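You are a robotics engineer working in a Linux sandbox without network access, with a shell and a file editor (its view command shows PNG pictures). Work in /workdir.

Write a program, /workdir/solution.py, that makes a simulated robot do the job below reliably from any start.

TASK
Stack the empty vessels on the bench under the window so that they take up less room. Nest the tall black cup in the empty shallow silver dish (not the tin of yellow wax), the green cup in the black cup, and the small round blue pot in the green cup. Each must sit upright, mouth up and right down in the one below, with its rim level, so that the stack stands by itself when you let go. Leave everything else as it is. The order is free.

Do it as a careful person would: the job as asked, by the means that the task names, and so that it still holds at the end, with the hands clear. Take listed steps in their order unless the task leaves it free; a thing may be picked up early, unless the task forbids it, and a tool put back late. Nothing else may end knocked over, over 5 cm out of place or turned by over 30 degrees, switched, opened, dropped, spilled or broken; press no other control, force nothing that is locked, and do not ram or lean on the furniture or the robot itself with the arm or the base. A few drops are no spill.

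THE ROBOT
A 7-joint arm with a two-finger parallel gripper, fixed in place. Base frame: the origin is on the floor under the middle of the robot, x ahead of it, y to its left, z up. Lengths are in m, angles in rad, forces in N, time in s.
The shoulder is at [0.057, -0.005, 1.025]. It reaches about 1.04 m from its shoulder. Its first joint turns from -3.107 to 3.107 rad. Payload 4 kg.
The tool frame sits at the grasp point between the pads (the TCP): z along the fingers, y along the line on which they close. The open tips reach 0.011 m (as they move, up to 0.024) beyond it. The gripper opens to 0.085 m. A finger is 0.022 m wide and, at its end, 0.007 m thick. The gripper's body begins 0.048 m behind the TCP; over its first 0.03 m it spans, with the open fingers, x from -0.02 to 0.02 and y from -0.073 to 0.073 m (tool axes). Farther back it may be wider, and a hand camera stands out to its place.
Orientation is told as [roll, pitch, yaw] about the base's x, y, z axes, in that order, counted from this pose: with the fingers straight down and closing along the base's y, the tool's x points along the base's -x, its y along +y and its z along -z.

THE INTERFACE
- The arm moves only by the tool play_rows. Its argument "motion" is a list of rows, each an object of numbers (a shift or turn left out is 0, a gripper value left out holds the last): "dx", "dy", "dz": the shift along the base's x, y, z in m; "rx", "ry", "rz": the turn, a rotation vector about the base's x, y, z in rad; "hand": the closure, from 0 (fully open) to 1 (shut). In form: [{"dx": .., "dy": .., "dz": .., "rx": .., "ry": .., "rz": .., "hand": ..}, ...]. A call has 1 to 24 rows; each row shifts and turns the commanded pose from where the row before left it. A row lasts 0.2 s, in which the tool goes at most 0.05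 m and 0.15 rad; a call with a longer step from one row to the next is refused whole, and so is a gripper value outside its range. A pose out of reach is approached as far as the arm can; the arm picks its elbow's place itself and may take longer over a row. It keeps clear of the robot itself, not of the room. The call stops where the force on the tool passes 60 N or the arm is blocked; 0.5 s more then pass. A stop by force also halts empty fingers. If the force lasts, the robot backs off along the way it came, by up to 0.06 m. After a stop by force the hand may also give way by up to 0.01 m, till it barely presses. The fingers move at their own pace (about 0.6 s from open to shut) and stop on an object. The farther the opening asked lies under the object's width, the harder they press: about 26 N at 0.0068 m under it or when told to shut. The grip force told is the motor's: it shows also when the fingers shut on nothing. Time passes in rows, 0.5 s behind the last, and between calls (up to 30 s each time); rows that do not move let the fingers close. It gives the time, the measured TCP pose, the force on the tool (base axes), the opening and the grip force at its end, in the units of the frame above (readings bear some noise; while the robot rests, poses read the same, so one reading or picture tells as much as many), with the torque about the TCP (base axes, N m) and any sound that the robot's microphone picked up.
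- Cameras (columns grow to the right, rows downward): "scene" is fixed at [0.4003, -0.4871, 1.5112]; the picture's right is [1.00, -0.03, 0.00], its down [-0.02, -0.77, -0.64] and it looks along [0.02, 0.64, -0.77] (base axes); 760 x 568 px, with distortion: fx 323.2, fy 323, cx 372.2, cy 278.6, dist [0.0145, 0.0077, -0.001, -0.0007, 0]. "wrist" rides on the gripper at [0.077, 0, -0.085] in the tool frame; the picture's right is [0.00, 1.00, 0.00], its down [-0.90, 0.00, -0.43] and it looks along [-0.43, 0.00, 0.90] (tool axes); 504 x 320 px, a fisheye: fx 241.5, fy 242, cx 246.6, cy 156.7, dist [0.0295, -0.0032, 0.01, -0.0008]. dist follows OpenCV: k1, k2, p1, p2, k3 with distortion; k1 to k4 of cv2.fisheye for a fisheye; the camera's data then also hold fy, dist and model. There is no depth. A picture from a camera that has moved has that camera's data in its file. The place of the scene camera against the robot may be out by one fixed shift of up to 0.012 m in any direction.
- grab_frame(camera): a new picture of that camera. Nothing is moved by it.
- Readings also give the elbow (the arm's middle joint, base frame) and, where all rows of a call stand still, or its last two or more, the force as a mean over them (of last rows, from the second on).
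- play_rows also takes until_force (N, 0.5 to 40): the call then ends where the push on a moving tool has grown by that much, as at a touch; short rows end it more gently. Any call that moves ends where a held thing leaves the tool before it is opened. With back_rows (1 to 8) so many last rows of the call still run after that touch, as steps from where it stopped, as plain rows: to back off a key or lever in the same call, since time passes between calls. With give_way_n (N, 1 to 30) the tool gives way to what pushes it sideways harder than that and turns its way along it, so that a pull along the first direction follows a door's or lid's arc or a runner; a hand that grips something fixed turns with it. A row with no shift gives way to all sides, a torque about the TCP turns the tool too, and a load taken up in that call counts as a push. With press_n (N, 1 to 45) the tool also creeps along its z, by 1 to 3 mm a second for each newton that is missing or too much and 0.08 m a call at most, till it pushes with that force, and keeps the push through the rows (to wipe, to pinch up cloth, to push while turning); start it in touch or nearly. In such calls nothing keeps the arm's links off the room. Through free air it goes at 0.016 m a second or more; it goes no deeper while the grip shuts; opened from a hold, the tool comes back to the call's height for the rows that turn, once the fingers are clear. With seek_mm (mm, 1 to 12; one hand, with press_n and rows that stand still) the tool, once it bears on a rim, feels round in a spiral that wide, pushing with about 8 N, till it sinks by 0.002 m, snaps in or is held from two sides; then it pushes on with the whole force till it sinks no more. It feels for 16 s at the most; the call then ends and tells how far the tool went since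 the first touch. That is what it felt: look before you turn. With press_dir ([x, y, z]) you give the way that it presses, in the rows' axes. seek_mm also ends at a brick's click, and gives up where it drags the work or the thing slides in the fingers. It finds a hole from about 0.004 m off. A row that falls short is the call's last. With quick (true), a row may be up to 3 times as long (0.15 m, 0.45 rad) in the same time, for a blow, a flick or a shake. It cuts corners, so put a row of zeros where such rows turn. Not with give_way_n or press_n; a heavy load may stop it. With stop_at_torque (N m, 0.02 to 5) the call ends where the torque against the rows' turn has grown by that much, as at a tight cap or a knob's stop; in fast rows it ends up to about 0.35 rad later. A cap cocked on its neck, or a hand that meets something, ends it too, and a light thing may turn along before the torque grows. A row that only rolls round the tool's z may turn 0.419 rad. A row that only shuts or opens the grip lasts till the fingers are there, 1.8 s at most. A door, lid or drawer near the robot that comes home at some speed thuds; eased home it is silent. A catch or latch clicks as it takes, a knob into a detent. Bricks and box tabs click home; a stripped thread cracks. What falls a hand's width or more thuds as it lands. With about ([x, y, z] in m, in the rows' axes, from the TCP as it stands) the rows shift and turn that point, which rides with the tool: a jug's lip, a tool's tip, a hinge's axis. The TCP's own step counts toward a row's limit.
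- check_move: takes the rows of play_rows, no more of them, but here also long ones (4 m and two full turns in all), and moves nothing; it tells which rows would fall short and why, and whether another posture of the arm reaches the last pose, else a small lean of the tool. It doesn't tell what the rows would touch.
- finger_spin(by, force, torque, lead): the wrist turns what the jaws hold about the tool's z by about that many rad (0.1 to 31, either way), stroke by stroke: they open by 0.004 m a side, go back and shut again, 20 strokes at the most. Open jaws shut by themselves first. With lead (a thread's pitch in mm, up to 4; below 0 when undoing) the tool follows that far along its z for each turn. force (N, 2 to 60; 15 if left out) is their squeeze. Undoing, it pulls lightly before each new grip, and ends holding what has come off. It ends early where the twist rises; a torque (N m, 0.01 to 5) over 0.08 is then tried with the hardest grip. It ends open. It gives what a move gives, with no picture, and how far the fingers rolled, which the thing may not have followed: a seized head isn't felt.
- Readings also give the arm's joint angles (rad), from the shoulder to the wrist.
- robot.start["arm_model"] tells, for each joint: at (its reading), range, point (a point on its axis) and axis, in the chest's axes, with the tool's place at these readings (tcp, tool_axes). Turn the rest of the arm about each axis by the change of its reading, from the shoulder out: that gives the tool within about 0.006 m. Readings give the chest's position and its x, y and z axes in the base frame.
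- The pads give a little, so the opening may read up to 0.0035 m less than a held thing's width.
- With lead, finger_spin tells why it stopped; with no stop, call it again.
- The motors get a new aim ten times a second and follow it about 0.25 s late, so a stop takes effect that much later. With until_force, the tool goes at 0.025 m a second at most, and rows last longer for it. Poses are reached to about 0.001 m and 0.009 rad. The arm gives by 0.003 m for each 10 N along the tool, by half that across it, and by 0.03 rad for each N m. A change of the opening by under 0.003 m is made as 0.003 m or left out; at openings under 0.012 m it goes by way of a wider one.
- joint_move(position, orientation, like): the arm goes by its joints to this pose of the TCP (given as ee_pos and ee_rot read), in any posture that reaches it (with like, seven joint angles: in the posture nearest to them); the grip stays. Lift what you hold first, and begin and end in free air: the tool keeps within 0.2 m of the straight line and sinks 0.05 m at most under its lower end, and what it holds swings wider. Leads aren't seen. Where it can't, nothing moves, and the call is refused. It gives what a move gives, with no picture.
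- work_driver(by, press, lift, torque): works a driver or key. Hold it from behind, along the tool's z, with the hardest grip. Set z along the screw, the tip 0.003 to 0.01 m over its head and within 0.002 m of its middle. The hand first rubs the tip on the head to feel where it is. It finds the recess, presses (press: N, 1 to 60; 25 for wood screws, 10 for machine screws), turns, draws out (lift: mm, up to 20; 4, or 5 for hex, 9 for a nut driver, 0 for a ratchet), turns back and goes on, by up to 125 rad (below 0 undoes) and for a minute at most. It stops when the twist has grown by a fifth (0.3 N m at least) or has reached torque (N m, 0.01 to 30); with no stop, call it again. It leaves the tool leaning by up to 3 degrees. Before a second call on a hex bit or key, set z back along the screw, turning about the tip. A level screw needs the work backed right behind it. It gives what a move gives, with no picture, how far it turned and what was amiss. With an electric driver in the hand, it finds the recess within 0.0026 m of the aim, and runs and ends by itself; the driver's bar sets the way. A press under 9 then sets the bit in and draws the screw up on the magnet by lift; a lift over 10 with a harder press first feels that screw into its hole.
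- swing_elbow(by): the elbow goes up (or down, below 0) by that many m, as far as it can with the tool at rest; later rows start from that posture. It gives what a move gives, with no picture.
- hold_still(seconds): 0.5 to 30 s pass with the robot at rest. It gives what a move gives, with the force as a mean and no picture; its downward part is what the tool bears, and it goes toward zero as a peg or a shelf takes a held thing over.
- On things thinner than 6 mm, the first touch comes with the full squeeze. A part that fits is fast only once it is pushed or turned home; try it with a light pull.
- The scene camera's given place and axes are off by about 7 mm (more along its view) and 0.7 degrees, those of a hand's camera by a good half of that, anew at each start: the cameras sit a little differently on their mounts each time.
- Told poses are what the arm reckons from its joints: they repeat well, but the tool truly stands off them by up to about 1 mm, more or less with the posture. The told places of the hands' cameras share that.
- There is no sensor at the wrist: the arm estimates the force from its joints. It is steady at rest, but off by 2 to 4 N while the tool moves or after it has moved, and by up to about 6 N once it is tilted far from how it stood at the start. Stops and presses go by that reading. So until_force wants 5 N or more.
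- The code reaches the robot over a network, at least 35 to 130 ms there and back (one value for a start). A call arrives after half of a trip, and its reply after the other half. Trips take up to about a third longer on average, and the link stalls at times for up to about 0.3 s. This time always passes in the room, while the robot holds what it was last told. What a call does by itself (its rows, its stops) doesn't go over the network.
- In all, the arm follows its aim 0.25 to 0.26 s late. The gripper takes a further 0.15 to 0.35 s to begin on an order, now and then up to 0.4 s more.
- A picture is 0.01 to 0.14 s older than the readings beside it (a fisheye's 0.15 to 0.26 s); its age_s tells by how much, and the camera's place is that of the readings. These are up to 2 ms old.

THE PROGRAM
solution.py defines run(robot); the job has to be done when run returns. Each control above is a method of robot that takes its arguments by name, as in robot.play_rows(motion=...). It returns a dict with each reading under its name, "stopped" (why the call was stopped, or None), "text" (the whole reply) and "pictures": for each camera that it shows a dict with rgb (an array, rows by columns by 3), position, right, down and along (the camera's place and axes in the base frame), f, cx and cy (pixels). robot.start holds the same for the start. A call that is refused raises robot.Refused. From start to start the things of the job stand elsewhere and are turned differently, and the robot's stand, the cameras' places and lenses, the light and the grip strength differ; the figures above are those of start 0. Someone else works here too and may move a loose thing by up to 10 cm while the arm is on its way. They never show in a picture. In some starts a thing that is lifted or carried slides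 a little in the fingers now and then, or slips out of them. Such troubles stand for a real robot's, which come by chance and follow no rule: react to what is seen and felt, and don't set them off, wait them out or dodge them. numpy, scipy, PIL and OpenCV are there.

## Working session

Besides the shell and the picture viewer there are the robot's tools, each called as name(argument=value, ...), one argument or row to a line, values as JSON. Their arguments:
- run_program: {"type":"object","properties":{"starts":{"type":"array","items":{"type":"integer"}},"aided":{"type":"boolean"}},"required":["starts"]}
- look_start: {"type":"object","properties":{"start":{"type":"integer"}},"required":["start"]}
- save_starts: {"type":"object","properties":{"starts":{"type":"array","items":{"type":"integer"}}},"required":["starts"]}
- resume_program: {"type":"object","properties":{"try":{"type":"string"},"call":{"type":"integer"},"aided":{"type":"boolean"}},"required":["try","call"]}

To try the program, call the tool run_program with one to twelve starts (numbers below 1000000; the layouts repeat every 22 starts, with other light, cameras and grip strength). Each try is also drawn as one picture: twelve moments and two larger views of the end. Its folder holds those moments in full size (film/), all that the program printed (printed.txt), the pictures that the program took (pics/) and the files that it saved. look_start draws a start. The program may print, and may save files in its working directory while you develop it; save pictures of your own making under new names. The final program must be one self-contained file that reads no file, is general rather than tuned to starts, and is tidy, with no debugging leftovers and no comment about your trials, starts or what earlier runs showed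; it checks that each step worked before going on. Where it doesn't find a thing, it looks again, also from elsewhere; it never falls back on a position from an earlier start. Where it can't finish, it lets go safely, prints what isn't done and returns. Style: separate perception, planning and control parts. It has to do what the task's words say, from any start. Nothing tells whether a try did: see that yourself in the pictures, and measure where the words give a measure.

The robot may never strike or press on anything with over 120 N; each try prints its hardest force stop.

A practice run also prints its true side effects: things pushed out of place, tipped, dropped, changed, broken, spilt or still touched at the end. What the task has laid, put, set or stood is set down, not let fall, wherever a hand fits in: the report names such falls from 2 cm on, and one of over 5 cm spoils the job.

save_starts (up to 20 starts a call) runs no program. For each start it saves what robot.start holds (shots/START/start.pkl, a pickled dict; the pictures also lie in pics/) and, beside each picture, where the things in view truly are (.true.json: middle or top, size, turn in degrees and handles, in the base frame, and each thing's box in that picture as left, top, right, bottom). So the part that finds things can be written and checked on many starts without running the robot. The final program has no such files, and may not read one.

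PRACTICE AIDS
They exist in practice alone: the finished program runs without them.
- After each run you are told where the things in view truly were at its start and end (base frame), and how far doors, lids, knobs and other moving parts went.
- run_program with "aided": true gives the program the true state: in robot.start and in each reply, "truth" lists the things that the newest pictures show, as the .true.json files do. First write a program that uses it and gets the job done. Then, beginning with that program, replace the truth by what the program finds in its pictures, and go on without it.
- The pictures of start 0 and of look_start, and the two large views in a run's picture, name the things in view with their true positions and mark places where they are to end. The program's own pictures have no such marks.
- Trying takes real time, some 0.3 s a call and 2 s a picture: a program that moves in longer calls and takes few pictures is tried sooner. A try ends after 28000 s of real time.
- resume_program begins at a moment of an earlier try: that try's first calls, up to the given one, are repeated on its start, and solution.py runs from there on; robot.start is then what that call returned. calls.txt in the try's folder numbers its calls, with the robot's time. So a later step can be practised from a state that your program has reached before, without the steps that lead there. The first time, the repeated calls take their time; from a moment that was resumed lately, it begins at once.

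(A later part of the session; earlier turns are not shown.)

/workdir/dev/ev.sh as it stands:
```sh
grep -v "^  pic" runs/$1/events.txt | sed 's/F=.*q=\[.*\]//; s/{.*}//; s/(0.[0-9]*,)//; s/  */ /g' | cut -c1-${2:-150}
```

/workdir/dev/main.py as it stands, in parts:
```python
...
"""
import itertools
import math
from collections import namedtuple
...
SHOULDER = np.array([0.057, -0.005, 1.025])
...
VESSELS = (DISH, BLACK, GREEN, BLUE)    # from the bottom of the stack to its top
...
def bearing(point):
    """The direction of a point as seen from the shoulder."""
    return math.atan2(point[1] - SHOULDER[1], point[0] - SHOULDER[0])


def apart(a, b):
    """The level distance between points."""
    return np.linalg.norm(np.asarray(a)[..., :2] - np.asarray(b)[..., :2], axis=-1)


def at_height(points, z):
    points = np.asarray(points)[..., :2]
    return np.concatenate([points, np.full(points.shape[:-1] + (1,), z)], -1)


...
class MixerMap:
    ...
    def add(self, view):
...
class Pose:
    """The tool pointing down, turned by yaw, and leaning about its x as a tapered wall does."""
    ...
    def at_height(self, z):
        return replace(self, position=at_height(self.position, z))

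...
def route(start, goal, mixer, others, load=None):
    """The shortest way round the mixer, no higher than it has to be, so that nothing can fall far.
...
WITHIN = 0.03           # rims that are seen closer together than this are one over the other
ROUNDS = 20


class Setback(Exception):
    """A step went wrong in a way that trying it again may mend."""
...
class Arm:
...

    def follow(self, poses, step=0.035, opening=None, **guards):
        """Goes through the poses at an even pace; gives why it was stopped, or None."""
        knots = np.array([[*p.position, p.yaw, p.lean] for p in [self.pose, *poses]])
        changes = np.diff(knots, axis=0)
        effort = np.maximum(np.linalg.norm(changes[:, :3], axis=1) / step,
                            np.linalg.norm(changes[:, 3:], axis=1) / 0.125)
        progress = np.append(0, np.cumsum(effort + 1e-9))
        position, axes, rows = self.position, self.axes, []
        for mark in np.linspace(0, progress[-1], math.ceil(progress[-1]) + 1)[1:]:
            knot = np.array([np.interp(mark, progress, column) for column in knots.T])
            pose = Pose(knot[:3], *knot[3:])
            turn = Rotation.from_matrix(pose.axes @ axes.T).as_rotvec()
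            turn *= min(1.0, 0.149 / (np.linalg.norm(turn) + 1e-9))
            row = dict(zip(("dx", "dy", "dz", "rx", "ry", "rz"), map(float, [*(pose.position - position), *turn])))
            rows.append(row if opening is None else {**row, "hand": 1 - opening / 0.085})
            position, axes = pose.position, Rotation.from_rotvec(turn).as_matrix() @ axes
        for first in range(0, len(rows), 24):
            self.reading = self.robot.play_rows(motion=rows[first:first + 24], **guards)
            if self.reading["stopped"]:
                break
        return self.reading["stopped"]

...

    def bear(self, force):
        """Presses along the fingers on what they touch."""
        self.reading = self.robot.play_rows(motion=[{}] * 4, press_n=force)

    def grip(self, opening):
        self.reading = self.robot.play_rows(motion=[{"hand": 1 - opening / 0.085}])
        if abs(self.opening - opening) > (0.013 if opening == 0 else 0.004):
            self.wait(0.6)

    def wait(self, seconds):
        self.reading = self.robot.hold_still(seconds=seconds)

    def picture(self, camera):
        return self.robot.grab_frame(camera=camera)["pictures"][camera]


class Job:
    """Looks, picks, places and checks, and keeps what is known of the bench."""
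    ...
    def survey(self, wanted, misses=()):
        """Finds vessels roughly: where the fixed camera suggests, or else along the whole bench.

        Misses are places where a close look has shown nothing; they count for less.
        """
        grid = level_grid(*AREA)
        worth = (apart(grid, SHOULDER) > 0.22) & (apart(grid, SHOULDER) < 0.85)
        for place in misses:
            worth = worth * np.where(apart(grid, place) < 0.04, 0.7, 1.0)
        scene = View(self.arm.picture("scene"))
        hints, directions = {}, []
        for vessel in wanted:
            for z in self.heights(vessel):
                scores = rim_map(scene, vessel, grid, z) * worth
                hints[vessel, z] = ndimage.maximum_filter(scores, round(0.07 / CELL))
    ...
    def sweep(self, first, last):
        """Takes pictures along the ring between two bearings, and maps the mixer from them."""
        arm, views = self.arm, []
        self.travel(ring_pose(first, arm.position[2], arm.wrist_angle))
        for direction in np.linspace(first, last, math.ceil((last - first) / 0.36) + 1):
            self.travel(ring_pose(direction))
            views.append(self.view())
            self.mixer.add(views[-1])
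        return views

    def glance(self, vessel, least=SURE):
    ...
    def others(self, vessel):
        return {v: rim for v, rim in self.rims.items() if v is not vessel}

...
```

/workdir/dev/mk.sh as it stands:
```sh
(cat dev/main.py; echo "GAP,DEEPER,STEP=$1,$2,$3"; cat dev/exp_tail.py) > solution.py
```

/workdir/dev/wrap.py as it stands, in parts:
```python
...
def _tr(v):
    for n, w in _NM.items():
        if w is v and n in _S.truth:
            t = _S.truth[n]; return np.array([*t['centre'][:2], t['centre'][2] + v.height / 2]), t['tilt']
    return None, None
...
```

```bash
cd /workdir && sh dev/ev.sh 034_start1003 130 | grep -v "play_rows\|hold_still" | sed -n 1,75p; sh dev/ev.sh 034_start1003 130 | grep "_rim green" | sed -n 14,60p
```

```text
survey [] truth silver[0.413 0.009 0.936]/0 black[0.438 0.232 1.01 ]/0 green[ 0.52 -0.289 0.99 ]/0 blue[ 0.525 -0.456 0.946]/0
 -> blue[ 0.52 -0.448 0.945] green[ 0.512 -0.284 0.99 ] silver[0.408 0.014 0.936] black[0.434 0.232 1.01 ]
inspect ['silver'] truth silver[0.413 0.009 0.936]/0 black[0.438 0.232 1.01 ]/0 green[ 0.52 -0.289 0.99 ]/0 blue[ 0.525 -0.456 0.9
 spot_rim silver [0.4138 0.0098 0.936 ] 0.83 err=[0.8 0.8 0. ] tilt=0
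 fit_rim silver [0.4112 0.0116 0.936 ] 0.00 () err=[-1.8 2.6 0. ] tilt=0
 spot_rim silver [0.413 0.0114 0.936 ] 0.83 err=[0. 2.4 0. ] tilt=0
inspect ['black'] truth silver[0.413 0.009 0.936]/0 black[0.438 0.232 1.01 ]/0 green[ 0.52 -0.289 0.99 ]/0 blue[ 0.525 -0.456 0.94
 spot_rim black [0.435 0.231 1.01 ] 0.83 err=[-3. -1. 0.] tilt=0
 fit_rim black [0.4358 0.234 1.0036] 0.00 () err=[-2.2 2. -6.4] tilt=0
 spot_rim black [0.4348 0.233 1.0036] 0.90 err=[-3.2 1. -6.4] tilt=0
pick ['black'] truth silver[0.413 0.009 0.936]/0 black[0.438 0.232 1.01 ]/0 green[ 0.52 -0.289 0.99 ]/0 blue[ 0.525 -0.456 0.946]/
 spot_rim black [0.4348 0.235 1.01 ] 0.90 err=[ 8.8 -49. 0. ] tilt=0
 fit_rim black [0.4362 0.235 1.008 ] 0.00 () err=[ 10.2 -49. -2. ] tilt=0
 spot_rim black [0.4352 0.236 1.008 ] 0.92 err=[ 9.2 -48. -2. ] tilt=0
recover [] truth silver[0.413 0.009 0.936]/0 black[0.424 0.296 1.01 ]/0 green[ 0.52 -0.289 0.99 ]/0 blue[ 0.525 -0.456 0.946]/0
inspect ['black'] truth silver[0.413 0.009 0.936]/0 black[0.424 0.296 1.01 ]/0 green[ 0.52 -0.289 0.99 ]/0 blue[ 0.525 -0.456 0.94
 spot_rim black [0.4212 0.298 1.01 ] 0.80 err=[-2.8 2. 0. ] tilt=0
 fit_rim black [0.4225 0.2994 1.0084] 0.00 () err=[-1.5 3.4 -1.6] tilt=0
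 spot_rim black [0.4215 0.2984 1.0084] 0.81 err=[-2.5 2.4 -1.6] tilt=0
 spot_rim black [0.4215 0.2944 1.01 ] 0.91 err=[-2.5 -1.6 0. ] tilt=0
 fit_rim black [0.4228 0.2945 1.0108] 0.00 () err=[-1.2 -1.5 0.8] tilt=0
 spot_rim black [0.4218 0.2935 1.0108] 0.91 err=[-2.2 -2.5 0.8] tilt=0
pick ['black'] truth silver[0.413 0.009 0.936]/0 black[0.424 0.296 1.01 ]/0 green[ 0.52 -0.289 0.99 ]/0 blue[ 0.525 -0.456 0.946]/
 spot_rim black [0.4218 0.2995 1.01 ] 0.91 err=[-2.2 3.5 0. ] tilt=0
 fit_rim black [0.4225 0.2998 1.0096] 0.00 () err=[-1.5 3.8 -0.4] tilt=0
 spot_rim black [0.4215 0.3008 1.0096] 0.91 err=[-2.5 4.8 -0.4] tilt=0
 spot_rim black [0.4215 0.3052 1.0286] 0.98 err=[-1.5 7.2 -0.4] tilt=1
 fit_rim black [0.4219 0.304 1.027 ] 0.00 () err=[-1.1 6. -2. ] tilt=1
place ['silver'] truth silver[0.413 0.009 0.936]/0 black[0.423 0.298 1.029]/1 green[ 0.52 -0.289 0.99 ]/0 blue[ 0.525 -0.456 0.946
 spot_rim black [0.4104 0.0129 1.068 ] 0.93 err=[-4.6 4.9 -1. ] tilt=1
 fit_rim black [0.4131 0.0123 1.0676] 0.00 () err=[-1.9 4.3 -1.4] tilt=1
 spot_rim silver [0.411 0.0094 0.936 ] 0.85 err=[-2. 0.4 0. ] tilt=0
 fit_rim silver [0.4106 0.011 0.936 ] 0.00 () err=[-2.4 2. 0. ] tilt=0
let_go ['black'] truth silver[0.413 0.009 0.936]/0 black[0.413 0.007 1.014]/0 green[ 0.52 -0.289 0.99 ]/0 blue[ 0.525 -0.456 0.946
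inspect ['black'] truth silver[0.413 0.01 0.936]/0 black[0.413 0.007 1.014]/0 green[ 0.52 -0.289 0.99 ]/0 blue[ 0.525 -0.456 0.946
 spot_rim black [0.4159 0.0123 1.014 ] 0.93 err=[2.9 5.3 0. ] tilt=0
 fit_rim black [0.4157 0.0118 1.0132] 0.00 () err=[ 2.7 4.8 -0.8] tilt=0
 spot_rim black [0.4147 0.0128 1.0132] 0.93 err=[ 1.7 5.8 -0.8] tilt=0
 spot_rim silver [0.4095 0.0116 0.936 ] 0.64 err=[-3.5 1.6 0. ] tilt=0
inspect ['green'] truth silver[0.413 0.01 0.936]/0 black[0.413 0.007 1.014]/0 green[ 0.52 -0.289 0.99 ]/0 blue[ 0.525 -0.456 0.946
 spot_rim green [ 0.52 -0.286 0.99 ] 0.63 err=[0. 3. 0.] tilt=0
 fit_rim green [ 0.5242 -0.286 0.9876] 0.00 () err=[ 4.2 3. -2.4] tilt=0
 spot_rim green [ 0.5222 -0.286 0.9876] 0.64 err=[ 2.2 3. -2.4] tilt=0
 spot_rim green [ 0.52 -0.286 0.99 ] 0.77 err=[0. 3. 0.] tilt=0
 fit_rim green [ 0.5239 -0.2863 0.9876] 0.00 () err=[ 3.9 2.7 -2.4] tilt=0
 spot_rim green [ 0.5219 -0.2883 0.9876] 0.79 err=[ 1.9 0.7 -2.4] tilt=0
pick ['green'] truth silver[0.413 0.01 0.936]/0 black[0.413 0.007 1.014]/0 green[ 0.52 -0.289 0.99 ]/0 blue[ 0.525 -0.456 0.946]/0
 spot_rim green [ 0.5219 -0.2863 0.99 ] 0.77 err=[1.9 2.7 0. ] tilt=0
 fit_rim green [ 0.524 -0.286 0.9884] 0.00 () err=[ 4. 3. -1.6] tilt=0
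 spot_rim green [ 0.522 -0.288 0.9884] 0.77 err=[ 2. 1. -1.6] tilt=0
recover [] truth silver[0.413 0.01 0.936]/0 black[0.413 0.007 1.014]/0 green[ 0.52 -0.289 0.99 ]/0 blue[ 0.525 -0.456 0.946]/0
inspect ['green'] truth silver[0.413 0.01 0.936]/0 black[0.413 0.007 1.014]/0 green[ 0.52 -0.289 0.99 ]/0 blue[ 0.525 -0.456 0.946
 spot_rim green [ 0.52 -0.286 0.99 ] 0.77 err=[0. 3. 0.] tilt=0
 fit_rim green [ 0.5237 -0.286 0.988 ] 0.00 () err=[ 3.7 3. -2. ] tilt=0
 spot_rim green [ 0.5217 -0.288 0.988 ] 0.78 err=[ 1.7 1. -2. ] tilt=0
pick ['green'] truth silver[0.413 0.01 0.936]/0 black[0.413 0.007 1.014]/0 green[ 0.52 -0.289 0.99 ]/0 blue[ 0.525 -0.456 0.946]/0
 spot_rim green [ 0.5217 -0.286 0.99 ] 0.79 err=[1.7 3. 0. ] tilt=0
 fit_rim green [ 0.5238 -0.2863 0.9876] 0.00 () err=[ 3.8 2.7 -2.4] tilt=0
 spot_rim green [ 0.5218 -0.2883 0.9876] 0.80 err=[ 1.8 0.7 -2.4] tilt=0
recover [] truth silver[0.413 0.01 0.936]/0 black[0.413 0.007 1.014]/0 green[ 0.52 -0.289 0.99 ]/0 blue[ 0.525 -0.456 0.946]/0
inspect ['green'] truth silver[0.413 0.01 0.936]/0 black[0.413 0.007 1.014]/0 green[ 0.52 -0.289 0.99 ]/0 blue[ 0.525 -0.456 0.946
 spot_rim green [ 0.5218 -0.2863 0.99 ] 0.81 err=[1.8 2.7 0. ] tilt=0
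 fit_rim green [ 0.5233 -0.2864 0.9892] 0.00 () err=[ 3.3 2.6 -0.8] tilt=0
 spot_rim green [ 0.5213 -0.2884 0.9892] 0.82 err=[ 1.3 0.6 -0.8] tilt=0
pick ['green'] truth silver[0.413 0.01 0.936]/0 black[0.413 0.007 1.014]/0 green[ 0.52 -0.289 0.99 ]/0 blue[ 0.525 -0.456 0.946]/0
 spot_rim green [ 0.5213 -0.2864 0.99 ] 0.87 err=[1.3 2.6 0. ] tilt=0
 fit_rim green [ 0.5233 -0.2854 0.9908] 0.00 () err=[3.3 3.6 0.8] tilt=0
 spot_rim green [ 0.5213 -0.2874 0.9908] 0.86 err=[1.3 1.6 0.8] tilt=0
recover [] truth silver[0.413 0.01 0.936]/0 black[0.413 0.007 1.014]/0 green[ 0.52 -0.289 0.99 ]/0 blue[ 0.525 -0.456 0.946]/0
inspect ['green'] truth silver[0.413 0.01 0.936]/0 black[0.413 0.007 1.014]/0 green[ 0.52 -0.289 0.99 ]/0 blue[ 0.525 -0.456 0.946
 spot_rim green [ 0.5193 -0.2854 0.99 ] 0.92 err=[-0.7 3.6 0. ] tilt=0
 fit_rim green [ 0.5215 -0.2853 0.9908] 0.00 () err=[1.5 3.7 0.8] tilt=0
 spot_rim green [ 0.5195 -0.2853 0.9908] 0.92 err=[-0.5 3.7 0.8] tilt=0
pick ['green'] truth silver[0.413 0.01 0.936]/0 black[0.413 0.007 1.014]/0 green[ 0.52 -0.289 0.99 ]/0 blue[ 0.525 -0.456 0.946]/0
 spot_rim green [ 0.5195 -0.2853 0.99 ] 0.92 err=[-0.5 3.7 0. ] tilt=0
 fit_rim green [ 0.5238 -0.2863 0.9876] 0.00 () err=[ 3.8 2.7 -2.4] tilt=0
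 spot_rim green [ 0.5218 -0.2883 0.9876] 0.80 err=[ 1.8 0.7 -2.4] tilt=0
 spot_rim green [ 0.5218 -0.2863 0.99 ] 0.81 err=[1.8 2.7 0. ] tilt=0
 fit_rim green [ 0.5233 -0.2864 0.9892] 0.00 () err=[ 3.3 2.6 -0.8] tilt=0
 spot_rim green [ 0.5213 -0.2884 0.9892] 0.82 err=[ 1.3 0.6 -0.8] tilt=0
 spot_rim green [ 0.5213 -0.2864 0.99 ] 0.87 err=[1.3 2.6 0. ] tilt=0
 fit_rim green [ 0.5233 -0.2854 0.9908] 0.00 () err=[3.3 3.6 0.8] tilt=0
 spot_rim green [ 0.5213 -0.2874 0.9908] 0.86 err=[1.3 1.6 0.8] tilt=0
 spot_rim green [ 0.5193 -0.2854 0.99 ] 0.92 err=[-0.7 3.6 0. ] tilt=0
 fit_rim green [ 0.5215 -0.2853 0.9908] 0.00 () err=[1.5 3.7 0.8] tilt=0
 spot_rim green [ 0.5195 -0.2853 0.9908] 0.92 err=[-0.5 3.7 0.8] tilt=0
 spot_rim green [ 0.5195 -0.2853 0.99 ] 0.92 err=[-0.5 3.7 0. ] tilt=0
 fit_rim green [ 0.5212 -0.2856 0.9904] 0.00 () err=[1.2 3.4 0.4] tilt=0
 spot_rim green [ 0.5192 -0.2856 0.9904] 0.92 err=[-0.8 3.4 0.4] tilt=0
 spot_rim green [ 0.5212 -0.2856 0.99 ] 0.92 err=[1.2 3.4 0. ] tilt=0
 fit_rim green [ 0.5218 -0.2852 0.99 ] 0.00 () err=[1.8 3.8 0. ] tilt=0
 spot_rim green [ 0.5198 -0.2852 0.99 ] 0.92 err=[-0.2 3.8 0. ] tilt=0
 spot_rim green [ 0.5198 -0.2852 0.99 ] 0.93 err=[-0.2 3.8 0. ] tilt=0
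 fit_rim green [ 0.5214 -0.2856 0.99 ] 0.00 () err=[1.4 3.4 0. ] tilt=0
 spot_rim green [ 0.5194 -0.2856 0.99 ] 0.93 err=[-0.6 3.4 0. ] tilt=0
 spot_rim green [ 0.5214 -0.2836 0.99 ] 0.93 err=[1.4 5.4 0. ] tilt=0
 fit_rim green [ 0.5224 -0.2847 0.9904] 0.00 () err=[2.4 4.3 0.4] tilt=0
 spot_rim green [ 0.5204 -0.2847 0.9904] 0.93 err=[0.4 4.3 0.4] tilt=0
 spot_rim green [ 0.5204 -0.2847 0.99 ] 0.91 err=[0.4 4.3 0. ] tilt=0
 fit_rim green [ 0.5215 -0.2858 0.9896] 0.00 () err=[ 1.5 3.2 -0.4] tilt=0
 spot_rim green [ 0.5195 -0.2858 0.9896] 0.92 err=[-0.5 3.2 -0.4] tilt=0
 spot_rim green [ 0.5195 -0.2838 0.99 ] 0.92 err=[-0.5 5.2 0. ] tilt=0
 fit_rim green [ 0.5215 -0.2851 0.9896] 0.00 () err=[ 1.5 3.9 -0.4] tilt=0
 spot_rim green [ 0.5195 -0.2851 0.9896] 0.93 err=[-0.5 3.9 -0.4] tilt=0
 spot_rim green [ 0.5195 -0.2851 0.99 ] 0.92 err=[-0.5 3.9 0. ] tilt=0
 fit_rim green [ 0.5215 -0.2855 0.9892] 0.00 () err=[ 1.5 3.5 -0.8] tilt=0
 spot_rim green [ 0.5195 -0.2855 0.9892] 0.93 err=[-0.5 3.5 -0.8] tilt=0
 spot_rim green [ 0.5195 -0.2855 0.99 ] 0.91 err=[-0.5 3.5 0. ] tilt=0
 fit_rim green [ 0.5217 -0.2857 0.99 ] 0.00 () err=[1.7 3.3 0. ] tilt=0
 spot_rim green [ 0.5197 -0.2857 0.99 ] 0.91 err=[-0.3 3.3 0. ] tilt=0
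 spot_rim green [ 0.5197 -0.2857 0.99 ] 0.91 err=[-0.3 3.3 0. ] tilt=0
 fit_rim green [ 0.5212 -0.2862 0.9912] 0.00 () err=[1.2 2.8 1.2] tilt=0
 spot_rim green [ 0.5192 -0.2862 0.9912] 0.90 err=[-0.8 2.8 1.2] tilt=0
 spot_rim green [ 0.5223 -0.2797 1.0089] 0.94 err=[ 2.3 6.3 -0.1] tilt=1
 fit_rim green [ 0.524 -0.2825 1.0073] 0.00 () err=[ 4. 3.5 -1.7] tilt=1
 spot_rim green [0.4137 0.003 1.1263] 0.80 err=[-4.3 -6. 9.3] tilt=2
 fit_rim green [0.4152 0.0114 1.1163] 0.00 () err=[-2.8 2.4 -0.7] tilt=2
 spot_rim green [0.4135 0.0124 1.014 ] 0.91 err=[0.5 4.4 0. ] tilt=0
 spot_rim green [0.4255 0.0104 0.99 ] 0.76 err=[ 12.5 2.4 -24. ] tilt=0
 fit_rim green [0.4161 0.0121 1.0148] 0.00 () err=[3.1 4.1 0.8] tilt=0
 spot_rim green [0.4141 0.0121 1.0148] 0.92 err=[1.1 4.1 0.8] tilt=0
 spot_rim green [0.4121 0.0141 1.014 ] 0.89 err=[-0.9 6.1 0. ] tilt=0
```

```bash
cd /workdir && grep -v "_rim\|  pic" runs/034_start1003/events.txt | sed 's/ truth.*//; s/ gf=.*q=/ q=/' | awk '/let_go/{c++} c>=1' | cut -c1-230 | sed -n 1,32p;  grep -v "_rim\|  pic" runs/034_start1003/events.txt | sed 's/ truth.*//; s/ gf=.*q=/ q=/' | sed -n 1,12p | cut -c1-230
```

```text
let_go ['black']
  play_rows t=52.9 p=[0.39, -0.0387, 1.0192] r=[-0.079, 0.005, 2.683] gap=0.0148 q=[-2.421, -0.178, -2.021, 1.854, -0.253, 1.211, 0.026] 
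  play_rows t=54.6 p=[0.3894, -0.039, 1.1042] r=[-0.08, -0.004, 2.683] gap=0.0148 q=[-2.328, -0.112, -1.958, 1.621, -0.183, 1.475, -0.072] 
inspect ['black']
  play_rows t=59.1 p=[0.4313, -0.0367, 1.1241] r=[0.084, -0.002, 0.389] gap=0.03 q=[-2.417, -0.515, -1.571, 1.396, -0.557, 1.799, -1.998] 
inspect ['green']
  play_rows t=61.5 p=[0.4783, -0.2136, 1.1001] r=[0.091, 0.002, -0.01] gap=0.03 q=[-3.063, -0.819, -1.497, 1.138, -0.916, 1.997, -1.953] 
  play_rows t=62.4 p=[0.4832, -0.2136, 1.1007] r=[0.08, -0.002, 0.054] gap=0.03 q=[-3.061, -0.817, -1.511, 1.122, -0.915, 1.99, -1.909] 
pick ['green']
  play_rows t=63.3 p=[0.4843, -0.2142, 1.1013] r=[0.08, -0.002, 0.052] gap=0.03 q=[-3.065, -0.826, -1.496, 1.117, -0.929, 2.0, -1.906] 
  play_rows t=64.1 p=[0.4857, -0.2153, 1.1006] r=[0.075, -0.009, 0.052] gap=0.03 q=[-3.063, -0.826, -1.494, 1.122, -0.932, 1.991, -1.904] 
  play_rows t=64.9 p=[0.4867, -0.216, 1.1002] r=[0.068, -0.003, 0.052] gap=0.03 q=[-3.061, -0.831, -1.491, 1.117, -0.93, 1.991, -1.908] 
  play_rows t=66.2 p=[0.4866, -0.216, 1.1002] r=[0.068, -0.003, 0.052] gap=0.0 q=[-3.061, -0.831, -1.492, 1.117, -0.93, 1.991, -1.908] 
recover []
  play_rows t=67.6 p=[0.4866, -0.216, 1.1002] r=[0.068, -0.003, 0.052] gap=0.03 q=[-3.061, -0.831, -1.492, 1.117, -0.93, 1.991, -1.908] 
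  play_rows t=68.4 p=[0.4867, -0.2161, 1.1005] r=[0.068, -0.003, 0.052] gap=0.03 q=[-3.061, -0.82, -1.511, 1.115, -0.916, 1.979, -1.916] 
inspect ['green']
  play_rows t=69.2 p=[0.4866, -0.216, 1.1002] r=[0.068, -0.003, 0.052] gap=0.03 q=[-3.061, -0.82, -1.511, 1.115, -0.916, 1.981, -1.916] 
pick ['green']
  play_rows t=70.1 p=[0.4872, -0.2167, 1.1001] r=[0.066, -0.003, 0.061] gap=0.03 q=[-3.063, -0.848, -1.457, 1.114, -0.956, 2.011, -1.887] 
  play_rows t=70.9 p=[0.4892, -0.2172, 1.0991] r=[0.063, -0.009, 0.07] gap=0.03 q=[-3.061, -0.848, -1.459, 1.115, -0.96, 2.002, -1.88] 
  play_rows t=71.7 p=[0.4898, -0.2182, 1.0984] r=[0.058, -0.003, 0.07] gap=0.03 q=[-3.06, -0.817, -1.529, 1.114, -0.906, 1.96, -1.909] 
  play_rows t=72.8 p=[0.4897, -0.2181, 1.0984] r=[0.058, -0.003, 0.07] gap=0.0 q=[-3.058, -0.817, -1.527, 1.114, -0.906, 1.96, -1.909] 
recover []
  play_rows t=74.2 p=[0.4897, -0.2181, 1.0984] r=[0.058, -0.003, 0.07] gap=0.03 q=[-3.058, -0.817, -1.527, 1.114, -0.906, 1.96, -1.909] 
  play_rows t=75.7 p=[0.4898, -0.2179, 1.0985] r=[0.058, -0.003, 0.07] gap=0.03 q=[-3.06, -0.841, -1.478, 1.114, -0.942, 1.988, -1.89] 
inspect ['green']
  play_rows t=76.6 p=[0.491, -0.2196, 1.0986] r=[0.045, -0.004, 0.136] gap=0.03 q=[-3.06, -0.761, -1.648, 1.108, -0.813, 1.892, -1.902] 
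pick ['green']
  play_rows t=77.7 p=[0.4895, -0.2264, 1.0981] r=[0.026, 0.002, 0.319] gap=0.03 q=[-3.058, -0.799, -1.571, 1.107, -0.855, 1.915, -1.681] 
  play_rows t=79.2 p=[0.4869, -0.2451, 1.0819] r=[-0.01, 0.0, 0.738] gap=0.03 q=[-3.061, -0.885, -1.428, 1.166, -0.963, 1.92, -1.154] 
  play_rows t=80.6 p=[0.4875, -0.2554, 1.0682] r=[-0.031, 0.003, 0.988] gap=0.03 q=[-3.063, -0.787, -1.635, 1.211, -0.822, 1.751, -0.967] 
survey []
  play_rows t=3.1 p=[0.2825, -0.2183, 1.2015] r=[0.002, 0.0, 0.021] gap=0.03 q=[-2.695, -0.225, -1.511, 1.325, -0.232, 1.826, -1.993] 
  play_rows t=5.1 p=[0.2815, -0.2189, 1.2197] r=[-0.007, -0.002, 0.815] gap=0.03 q=[-2.801, -0.12, -1.772, 1.26, -0.127, 1.85, -1.333] 
  play_rows t=7.1 p=[0.3419, -0.1261, 1.2203] r=[0.0, 0.0, 1.168] gap=0.03 q=[-2.517, -0.091, -1.899, 1.26, -0.087, 1.852, -1.382] 
  play_rows t=8.4 p=[0.3659, -0.0187, 1.2206] r=[0.002, 0.006, 1.529] gap=0.03 q=[-2.258, -0.061, -2.053, 1.265, -0.051, 1.85, -1.422] 
  play_rows t=9.6 p=[0.3519, 0.0917, 1.2188] r=[0.004, -0.004, 1.885] gap=0.03 q=[-1.981, -0.051, -2.149, 1.272, -0.045, 1.845, -1.436] 
  play_rows t=11.0 p=[0.2995, 0.1878, 1.2209] r=[-0.002, 0.005, 2.244] gap=0.03 q=[-1.709, -0.031, -2.269, 1.276, -0.021, 1.845, -1.463] 
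  -> blue[ 0.52  -0.448  0.945] green[ 0.512 -0.284  0.99 ] silver[0.408 0.014 0.936] black[0.434 0.232 1.01 ]
inspect ['silver']
  play_rows t=18.3 p=[0.4288, -0.0346, 1.0804] r=[-0.002, -0.009, 0.396] gap=0.03 q=[-2.339, -0.335, -1.841, 1.573, -0.33, 1.475, -2.231] 
inspect ['black']
  play_rows t=22.6 p=[0.4024, 0.1898, 1.1197] r=[-0.08, 0.007, 2.503] gap=0.03 q=[-2.079, -0.183, -2.351, 1.468, -0.173, 1.477, -0.913] 
```

```bash
cd /workdir && python3 - <<'E'
import glob,re,numpy as np
np.set_printoptions(precision=2,suppress=True,linewidth=200)
lo=np.array([-3.054,-2.199,-3.054,0.035,-3.054,-2.042,-3.054]); hi=np.array([3.054,2.199,3.054,2.531,3.054,2.042,3.054])
rows=[]
for f in sorted(glob.glob('runs/0[23]*/events.txt')):
    Q=np.array([eval(m) for m in re.findall(r'q=(\[[^\]]*\])',open(f).read())])
    if len(Q)<20: continue
    m=np.minimum(Q-lo,hi-Q).min(0)
    rows.append((Q[0,2],f.split('/')[1],Q[0,[0,1,2]],Q[:,2].min(),Q[:,2].max(),m))
for r in sorted(rows,key=lambda r:r[0]): print(r[1],r[2],'q3 %.2f..%.2f'%r[3:5],'margins',r[5])
E
cat runs/034_start1003/pics/000_wrist.json | head -c 300
```

```text
030_start91 [-1.93  0.34 -1.7 ] q3 -1.70..-0.39 margins [1.12 1.36 1.36 0.52 2.28 0.03 0.18]
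031_start91 [-1.93  0.33 -1.69] q3 -1.71..-0.10 margins [1.12 1.35 1.35 0.53 2.22 0.04 0.08]
034_start1003 [-2.69 -0.23 -1.51] q3 -2.60..-0.57 margins [-0.01  1.16  0.45  0.02  2.08 -0.02  0.08]
028_start86 [ 0.21  0.03 -0.01] q3 -1.55..0.05 margins [2.09 1.4  1.5  0.75 2.38 0.1  0.09]
027_start70 [0.11 0.01 0.01] q3 -1.65..0.04 margins [1.82 1.35 1.41 0.69 2.29 0.16 0.09]
028_start78 [ 0.11 -0.    0.05] q3 -0.48..0.12 margins [2.31 1.32 2.58 0.35 2.87 0.16 0.16]
032_start56 [ 0.14 -0.01  0.07] q3 -0.53..0.12 margins [2.3  1.32 2.52 0.35 2.87 0.15 0.29]
031_start93 [-0.73  0.05  0.09] q3 -0.95..0.10 margins [2.11 1.47 2.11 0.65 2.71 0.05 0.23]
028_start83 [0.33 0.04 0.16] q3 -0.31..0.48 margins [1.95 1.46 2.58 0.58 2.75 0.03 0.38]
029_start88 [-0.64  0.    0.21] q3 -0.53..0.48 margins [2.38 1.68 2.52 0.73 2.83 0.19 0.36]
029_start90 [0.15 0.02 0.23] q3 -0.36..0.24 margins [2.17 1.35 2.69 0.41 2.86 0.14 0.36]
031_start94 [ 0.44 -0.02  0.27] q3 -0.38..0.41 margins [2.2  1.35 2.64 0.4  2.78 0.18 0.37]
027_start76 [ 0.07 -0.01  0.28] q3 -0.40..0.38 margins [2.25 1.67 2.65 0.78 2.87 0.2  0.27]
027_start74 [-0.36 -0.01  0.34] q3 -0.30..0.56 margins [2.6  1.58 2.49 0.7  2.77 0.18 0.41]
028_start81 [-0.56  0.02  0.34] q3 -0.48..0.34 margins [2.13 1.33 2.57 0.36 2.88 0.16 0.3 ]
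028_start77 [-0.56  0.01  0.38] q3 -0.47..0.60 margins [2.1  1.61 2.45 0.64 2.73 0.19 0.34]
028_start84 [-0.2  -0.01  0.44] q3 -0.28..0.59 margins [2.47 1.31 2.47 0.35 2.62 0.13 0.42]
029_start84 [-0.2  -0.    0.44] q3 -0.26..0.55 margins [2.47 1.35 2.51 0.44 2.64 0.17 0.44]
031_start98 [ 0.24 -0.01  0.44] q3 -0.30..0.49 margins [2.21 1.64 2.57 0.77 2.8  0.2  0.34]
020_start49 [-0.34 -0.    0.5 ] q3 -2.37..0.56 margins [1.67 1.4  0.69 0.01 1.76 0.09 0.13]
021_start49 [-0.33 -0.01  0.5 ] q3 -1.73..0.56 margins [1.49 0.57 1.33 0.85 2.26 0.12 0.13]
025_start49 [-0.33 -0.01  0.5 ] q3 -2.40..0.56 margins [ 0.15  0.58  0.66  0.55  2.26 -0.01 -0.01]
026_start49 [-0.33 -0.    0.5 ] q3 -2.41..0.56 margins [ 0.14  0.92  0.64  0.25  2.07 -0.01  0.07]
028_start79 [-0.24 -0.01  0.54] q3 -0.30..0.54 margins [2.28 1.3  2.52 0.31 2.67 0.13 0.26]
027_start67 [ 0.53 -0.01  0.56] q3 -0.18..0.56 margins [2.07 1.54 2.5  0.68 2.83 0.19 0.3 ]
031_start96 [-0.13 -0.01  0.56] q3 -0.16..0.74 margins [2.55 1.54 2.31 0.75 2.67 0.17 0.11]
028_start85 [-0.26  0.04  0.58] q3 -0.23..0.94 margins [2.4  1.74 2.12 0.7  2.67 0.08 0.34]
027_start66 [-0.27 -0.    0.58] q3 -1.62..0.62 margins [1.8  1.47 1.43 0.76 2.38 0.16 0.08]
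030_start92 [ 0.7  -0.02  0.6 ] q3 -1.55..0.60 margins [1.8  1.35 1.5  0.6  2.34 0.19 0.1 ]
028_start73 [-0.24 -0.01  0.65] q3 -0.35..0.73 margins [2.22 1.43 2.32 0.45 2.66 0.06 0.35]
027_start73 [-0.25 -0.01  0.65] q3 -1.45..0.72 margins [2.11 1.33 1.6  0.43 2.41 0.01 0.43]
031_start95 [-0.26 -0.01  0.66] q3 -0.35..0.69 margins [2.14 1.42 2.36 0.44 2.66 0.07 0.35]
027_start75 [-0.24 -0.01  0.68] q3 -0.25..0.79 margins [2.15 1.46 2.26 0.5  2.76 0.2  0.21]
028_start80 [-0.18 -0.01  0.68] q3 -0.05..0.87 margins [2.51 1.54 2.19 0.67 2.56 0.12 0.49]
027_start71 [-0.11 -0.01  0.71] q3 -0.14..0.79 margins [2.46 1.47 2.27 0.68 2.56 0.2  0.46]
028_start87 [ 0.78 -0.03  0.72] q3 -1.18..0.72 margins [1.67 1.32 1.88 0.44 2.23 0.   0.17]
028_start82 [ 1.03 -0.5   1.18] q3 0.21..1.41 margins [1.88 1.63 1.65 0.52 2.57 0.11 0.33]
034_start1001 [ 0.99 -0.46  1.2 ] q3 0.27..1.35 margins [1.98 1.46 1.71 0.63 2.34 0.13 0.62]
027_start69 [ 1.16 -0.45  1.21] q3 0.25..1.29 margins [1.89 1.5  1.76 0.59 2.6  0.14 0.41]
031_start97 [ 1.05 -0.43  1.24] q3 0.30..1.52 margins [1.86 1.49 1.53 0.54 2.58 0.06 0.33]
032_start57 [ 1.09 -0.41  1.24] q3 0.32..1.29 margins [ 1.96  1.19  1.76  0.07  2.39 -0.01  0.54]
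027_start72 [ 1.83 -0.31  1.27] q3 0.27..1.27 margins [1.23 1.44 1.79 0.53 2.71 0.19 0.82]
029_start89 [ 1.57 -0.27  1.29] q3 0.29..1.29 margins [1.48 1.5  1.76 0.64 2.58 0.19 0.34]
031_start99 [0.24 0.07 1.3 ] q3 1.30..2.63 margins [0.04 1.82 0.42 1.13 2.68 0.02 0.24]
027_start68 [ 1.72 -0.3   1.32] q3 0.30..1.32 margins [1.33 1.35 1.73 0.47 2.46 0.1  0.53]
032_start99 [0.27 0.07 1.33] q3 0.46..1.99 margins [0.68 1.43 1.06 0.62 2.29 0.02 0.23]
{"position": [0.2964, -0.0478, 1.2858], "right": [-0.0016, 1.0, 0.0005], "down": [0.9013, 0.0012, 0.4332], "along": [0.4332, 0.0011, -0.9013], "f": 241.5, "cx": 246.6, "cy": 156.7, "fy": 242.0, "dist": [0.0295, -0.0032, 0.01, -0.0008], "model": "fisheye", "age_s": 0.197}
```

```bash
cd /workdir && cat > dev/t25.py <<'E'
import glob,re,pickle,numpy as np
from scipy.spatial.transform import Rotation as R
from scipy.optimize import least_squares
np.set_printoptions(precision=3,suppress=True,linewidth=200)
M=pickle.load(open('shots/0/start.pkl','rb'))['arm_model']
def fk(q):
    p=np.array(M['tcp']); A=np.array(M['tool_axes']).T; pts=[np.array(x) for x in M['point']]
    for i in range(6,-1,-1):
        r=R.from_rotvec(np.array(M['axis'][i])*(q[i]-M['at'][i])); c=np.array(M['point'][i])
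        p=c+r.apply(p-c); A=r.as_matrix()@A
        for j in range(i+1,7): pts[j]=c+r.apply(pts[j]-c)
    return p+[0,0,1.025],A,np.array(pts)+[0,0,1.025]
out=[]
for f in sorted(glob.glob('runs/0[23]*/events.txt')):
    t=open(f).read().split('  -> ')[0]
    Q=[eval(m) for m in re.findall(r'q=(\[[^\]]*\])',t)]
    if not Q: continue
    q=np.array(Q[-1]); p,A,_=fk(q); b=np.arctan2(p[1]+0.005,p[0]-0.057)
    like=np.array([b,0.05,0,1.28,0,1.8,-1.57])
    g=least_squares(lambda x:np.r_[fk(x)[0]-p,R.from_matrix(fk(x)[1]@A.T).as_rotvec(),0.003*(x-like)],like).x
    P=[fk(q+(g-q)*s) for s in np.linspace(0,1,11)]
    d=np.array([x[0]-p for x in P]); w=np.array([x[2][5]-P[0][2][5] for x in P])
    out.append((np.linalg.norm(d,axis=1).max(),f.split('/')[1],q,g,d[:,2].min(),(d[:,:2]@[np.cos(b),np.sin(b)]).max(),np.linalg.norm(w,axis=1).max()))
for o in sorted(out,key=lambda o:-o[0])[:6]: print('%.3f'%o[0],*o[1:4],'%.3f %.3f %.3f'%o[4:])
E
python3 dev/t25.py
```

```text
0.032 032_start99 [ 2.374  0.222  1.909  1.323 -0.218  1.888 -1.213] [ 0.877  0.004  0.002  1.295  0.001  1.845 -1.562] -0.026 0.015 0.056
0.027 021_start49 [ 0.291  0.262 -1.635  1.271  0.283  1.881 -1.909] [ 1.509  0.004 -0.008  1.298  0.009  1.841 -1.582] -0.024 0.009 0.050
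0.026 026_start49 [ 0.279  0.257 -1.628  1.272  0.271  1.874 -1.902] [ 1.503  0.004 -0.004  1.299  0.002  1.838 -1.582] -0.023 0.009 0.049
0.026 027_start66 [ 0.29   0.257 -1.62   1.265  0.272  1.88  -1.902] [ 1.504  0.006 -0.004  1.292  0.003  1.844 -1.582] -0.023 0.009 0.048
0.026 020_start49 [ 0.255  0.248 -1.63   1.272  0.257  1.869 -1.876] [ 1.498  0.    -0.001  1.299 -0.004  1.838 -1.567] -0.023 0.009 0.048
0.025 025_start49 [ 0.283  0.246 -1.599  1.265  0.253  1.876 -1.874] [ 1.499  0.007 -0.001  1.292 -0.004  1.846 -1.57 ] -0.022 0.008 0.046
```

```bash
cd /workdir && python3 - <<'E'
import glob,re,numpy as np
np.set_printoptions(precision=3,suppress=True,linewidth=200)
S=np.array([0.057,-0.005]); seen=set()
for f in sorted(glob.glob('runs/*/events.txt')):
    prev={}; last=''; out=[]; left=False
    for l in open(f):
        if 'left the tool' in l or 'held thing' in l: left=True
        if ' truth ' not in l: continue
        name=l.split()[0]
        for c,p,t in re.findall(r'(silver|black|green|blue)\[([^\]]*)\]/(\d+)',l):
            p=np.array(p.split(),float)
            if c in prev and np.linalg.norm(p[:2]-prev[c][:2])>0.03 and last not in ('place','settle') and not (last=='recover' and left):
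                out.append(f"{c} {last}>{name} r {np.linalg.norm(prev[c][:2]-S):.2f}>{np.linalg.norm(p[:2]-S):.2f} d={np.round(p[:2]-prev[c][:2],2)}")
            elif c in prev and left and name=='inspect' and np.linalg.norm(p[:2]-S)>0.66: out.append(f"(far {c} {np.linalg.norm(p[:2]-S):.2f})")
            prev[c]=p
        if name=='inspect': left=False
        last=name
    if out: print(f.split('/')[1],'; '.join(out)[:200])
E
grep -v "_rim\|  pic" runs/032_start57/events.txt | sed 's/ truth.*blue/ blue/; s/ gf=.*q=/ q=/' | awk '/inspect \[.blue/{c++} c>=1' | cut -c1-200 | sed -n 1,12p
```

```text
011_start16 black pick>recover r 0.58>0.64 d=[0.09 0.01]
011_start2 black pick>recover r 0.43>0.42 d=[-0.07  0.05]
012_start45 black pick>recover r 0.50>0.46 d=[ 0.03 -0.07]
012_start47 green pick>recover r 0.38>0.40 d=[ 0.01 -0.06]; green let_go>inspect r 0.19>1.23 d=[-0.38  1.18]
012_start49 blue pick>recover r 0.54>0.62 d=[ 0.07 -0.03]
012_start54 black recover>let_go r 0.42>0.47 d=[-0.09  0.15]; blue pick>recover r 0.49>0.50 d=[0.02 0.08]
016_start45 black pick>recover r 0.50>0.53 d=[0.06 0.  ]
019_start49 green inspect>inspect r 0.43>0.44 d=[0.02 0.14]
020_start49 green inspect>inspect r 0.43>0.40 d=[-0.03  0.18]
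021_start49 green inspect>inspect r 0.43>0.42 d=[-0.03 -0.08]
025_start49 green inspect>inspect r 0.43>0.43 d=[-0.03 -0.08]; green stand_up>inspect r 0.43>0.43 d=[0.03 0.07]; black inspect>inspect r 0.40>0.41 d=[ 0.05 -0.09]
027_start70 green pick>recover r 0.51>0.51 d=[ 0.04 -0.08]
027_start71 black pick>recover r 0.40>0.44 d=[0.01 0.06]
028_start77 green pick>recover r 0.42>0.36 d=[-0.03  0.09]
028_start79 black pick>recover r 0.45>0.45 d=[-0.03  0.04]
028_start83 black pick>recover r 0.37>0.40 d=[ 0.07 -0.02]
028_start87 black pick>recover r 0.51>0.55 d=[-0.03  0.05]
030_start91 black inspect>pick r 0.52>0.56 d=[-0.01  0.05]; blue recover>let_go r 0.34>0.42 d=[-0.01 -0.38]; blue recover>let_go r 0.34>0.41 d=[-0.01 -0.38]; blue recover>let_go r 0.34>0.41 d=[-0.02 -0.39]
031_start91 green stand_up>pick r 0.44>0.40 d=[-0.02  0.06]
031_start93 black pick>recover r 0.40>0.40 d=[ 0.01 -0.04]
031_start96 black pick>recover r 0.40>0.46 d=[0.01 0.08]
032_start99 black pick>recover r 0.40>0.45 d=[0.02 0.06]
034_start1003 black pick>recover r 0.45>0.47 d=[-0.01  0.06]
inspect ['blue'] blue[ 0.525 -0.456  0.946]/0
  play_rows t=77.5 p=[0.5157, -0.4465, 1.0792] r=[0.0, 0.002, 0.876] gap=0.0299 q=[-0.742, 1.005, 0.635, 0.105, -0.599, 2.051, -1.454] 
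pick ['blue'] blue[ 0.525 -0.456  0.946]/0
  play_rows t=79.2 p=[0.4967, -0.4474, 1.0085] r=[-0.002, 0.002, 1.168] gap=0.0299 q=[-0.571, 0.873, 0.717, 0.733, -0.531, 1.66, -0.946] 
  play_rows t=80.1 p=[0.4977, -0.4468, 0.9813] r=[-0.002, 0.002, 1.166] gap=0.0299 q=[-0.55, 0.88, 0.714, 0.815, -0.529, 1.581, -0.929] 
  play_rows t=81.6 p=[0.4978, -0.4476, 0.9556] r=[0.0, 0.0, 1.175] gap=0.0299 q=[-0.543, 0.895, 0.705, 0.871, -0.531, 1.52, -0.906] 
  play_rows t=82.8 p=[0.4978, -0.4476, 0.9572] r=[-0.005, 0.0, 1.174] gap=0.0076 q=[-0.543, 0.892, 0.703, 0.874, -0.532, 1.515, -0.904] 
  play_rows t=83.7 p=[0.4978, -0.4481, 0.9756] r=[0.007, -0.004, 1.175] gap=0.0076 q=[-0.559, 0.892, 0.703, 0.806, -0.525, 1.585, -0.923] 
place ['green'] blue[ 0.525 -0.459  0.963]/3
  play_rows t=85.9 p=[0.4763, -0.2559, 0.9976] r=[0.002, 0.003, 1.67] gap=0.0 q=[-0.14, 0.511, 0.668, 1.429, -0.316, 1.309, -0.646] stopped in row 9: the held thing left the tool; the commanded pose i
recover [] blue[ 0.507 -0.325  0.946]/0
let_go ['blue'] blue[ 0.507 -0.325  0.946]/0
```

```bash
cd /workdir && python3 - <<'E'
s=open('dev/main.py').read()
old=s[s.index('    def follow(self, poses'):s.index('    def bear(self, force):')]
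new='''    def follow(self, poses, step=0.035, opening=None, slack=0.08, **guards):
        """Goes through the poses at an even pace, to within the slack; gives why it was stopped, or None."""
        knots = np.array([[*p.position, p.yaw, p.lean] for p in [self.pose, *poses]])
        changes = np.diff(knots, axis=0)
        effort = np.maximum(np.linalg.norm(changes[:, :3], axis=1) / step,
                            np.linalg.norm(changes[:, 3:], axis=1) / 0.125)
        progress = np.append(0, np.cumsum(effort + 1e-9))
        marks = np.linspace(0, progress[-1], math.ceil(progress[-1]) + 1)[1:]
        aims = np.array([np.interp(marks, progress, column) for column in knots.T]).T
        position, axes = self.position, self.axes
        for first in range(0, len(aims), 24):
            rows = []
            for aim in aims[first:first + 24]:
                pose = Pose(aim[:3], *aim[3:])
                turn = Rotation.from_matrix(pose.axes @ axes.T).as_rotvec()
                turn *= min(1.0, 0.149 / (np.linalg.norm(turn) + 1e-9))
                row = dict(zip(ROW, map(float, [*(pose.position - position), *turn])))
                rows.append(row if opening is None else {**row, "hand": 1 - opening / 0.085})
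                position, axes = pose.position, Rotation.from_rotvec(turn).as_matrix() @ axes
            self.reading = self.robot.play_rows(motion=rows, **guards)
            if self.reading["stopped"]:
                break
            if np.linalg.norm(self.position - position) > slack:
                raise Setback("the arm fell short")
        return self.reading["stopped"]

    def move(self, poses, **options):
        """Goes through free air."""
        stopped = self.follow(poses, **options)
        if stopped:
            raise Setback(stopped)

    def feel(self, pose):
        """Goes slowly towards a pose; tells whether something was touched on the way."""
        return self.follow([pose], step=0.008, slack=0.008, until_force=6) is not None

    def untwist(self):
        """Takes the twist out of the upper arm, with the tool in place, so that no joint runs into its limit."""
        if abs(self.reading["joint angles"][2]) > 0.4:
            direction = bearing(self.position)
            with contextlib.suppress(self.robot.Refused):
                self.reading = self.robot.joint_move(
                    position=self.reading["ee_pos"], orientation=self.reading["ee_rot"],
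                    like=[direction, 0.0, 0.0, 1.3, 0.0, 1.84, self.pose.yaw - direction - math.pi])

'''
s=s.replace(old,new)
s=s.replace('import itertools\n','import contextlib\nimport itertools\n')
s=s.replace('ROUNDS = 20\n','ROUNDS = 20\nROW = ("dx", "dy", "dz", "rx", "ry", "rz")\n')
s=s.replace('''            self.mixer.add(views[-1])
        return views''','''            self.mixer.add(views[-1])
        arm.untwist()
        return views''')
s=s.replace('(apart(grid, SHOULDER) < 0.85)','(apart(grid, SHOULDER) < 0.74)')
open('dev/main.py','w').write(s)
E
cat > dev/exp8.py <<'E'

_travel = Job.travel
_done = set()
_rng = []
def _drop(self, goal):
    v = self.held
    if not _rng: _rng.append(np.random.default_rng(int(abs(sum(_S.start['joint angles'])) * 1e4) + SEED))
    if v and v not in _done and v in WHICH:
        _done.add(v)
        d = _rng[0].uniform(*WHICH[v])
        way = route(self.arm.pose, goal, self.mixer, self.others(v), (v, self.hold))
        tgt = self.rims[self.stack[-1]]
        k = next(i for i, p in enumerate(way) if apart(p.position + p.axes @ self.hold, tgt) < d)
        self.arm.move(way[:k + 1], step=0.028)
        d = apart(self.held_rim, tgt)
        self.arm.grip(0.014); self.arm.wait(1.2); self.arm.grip(0.0); self.arm.picture('wrist')
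        print(f"DROP {v.colour} d={d:.3f} ->", ' '.join(f"{w.colour}{np.round(_tr(w)[0] - at_height(tgt, 0.9 + w.height / 2), 3)}/{_tr(w)[1]}" for w in VESSELS[:VESSELS.index(v) + 1]))
        raise Setback("test")
    return _travel(self, goal)
Job.travel = _drop
E
(cat dev/main.py dev/wrap.py dev/exp8.py; echo "SEED=0; WHICH={GREEN:(0.02,0.11), BLUE:(0.02,0.1)}") > solution.py
```

```text
(no output)
```

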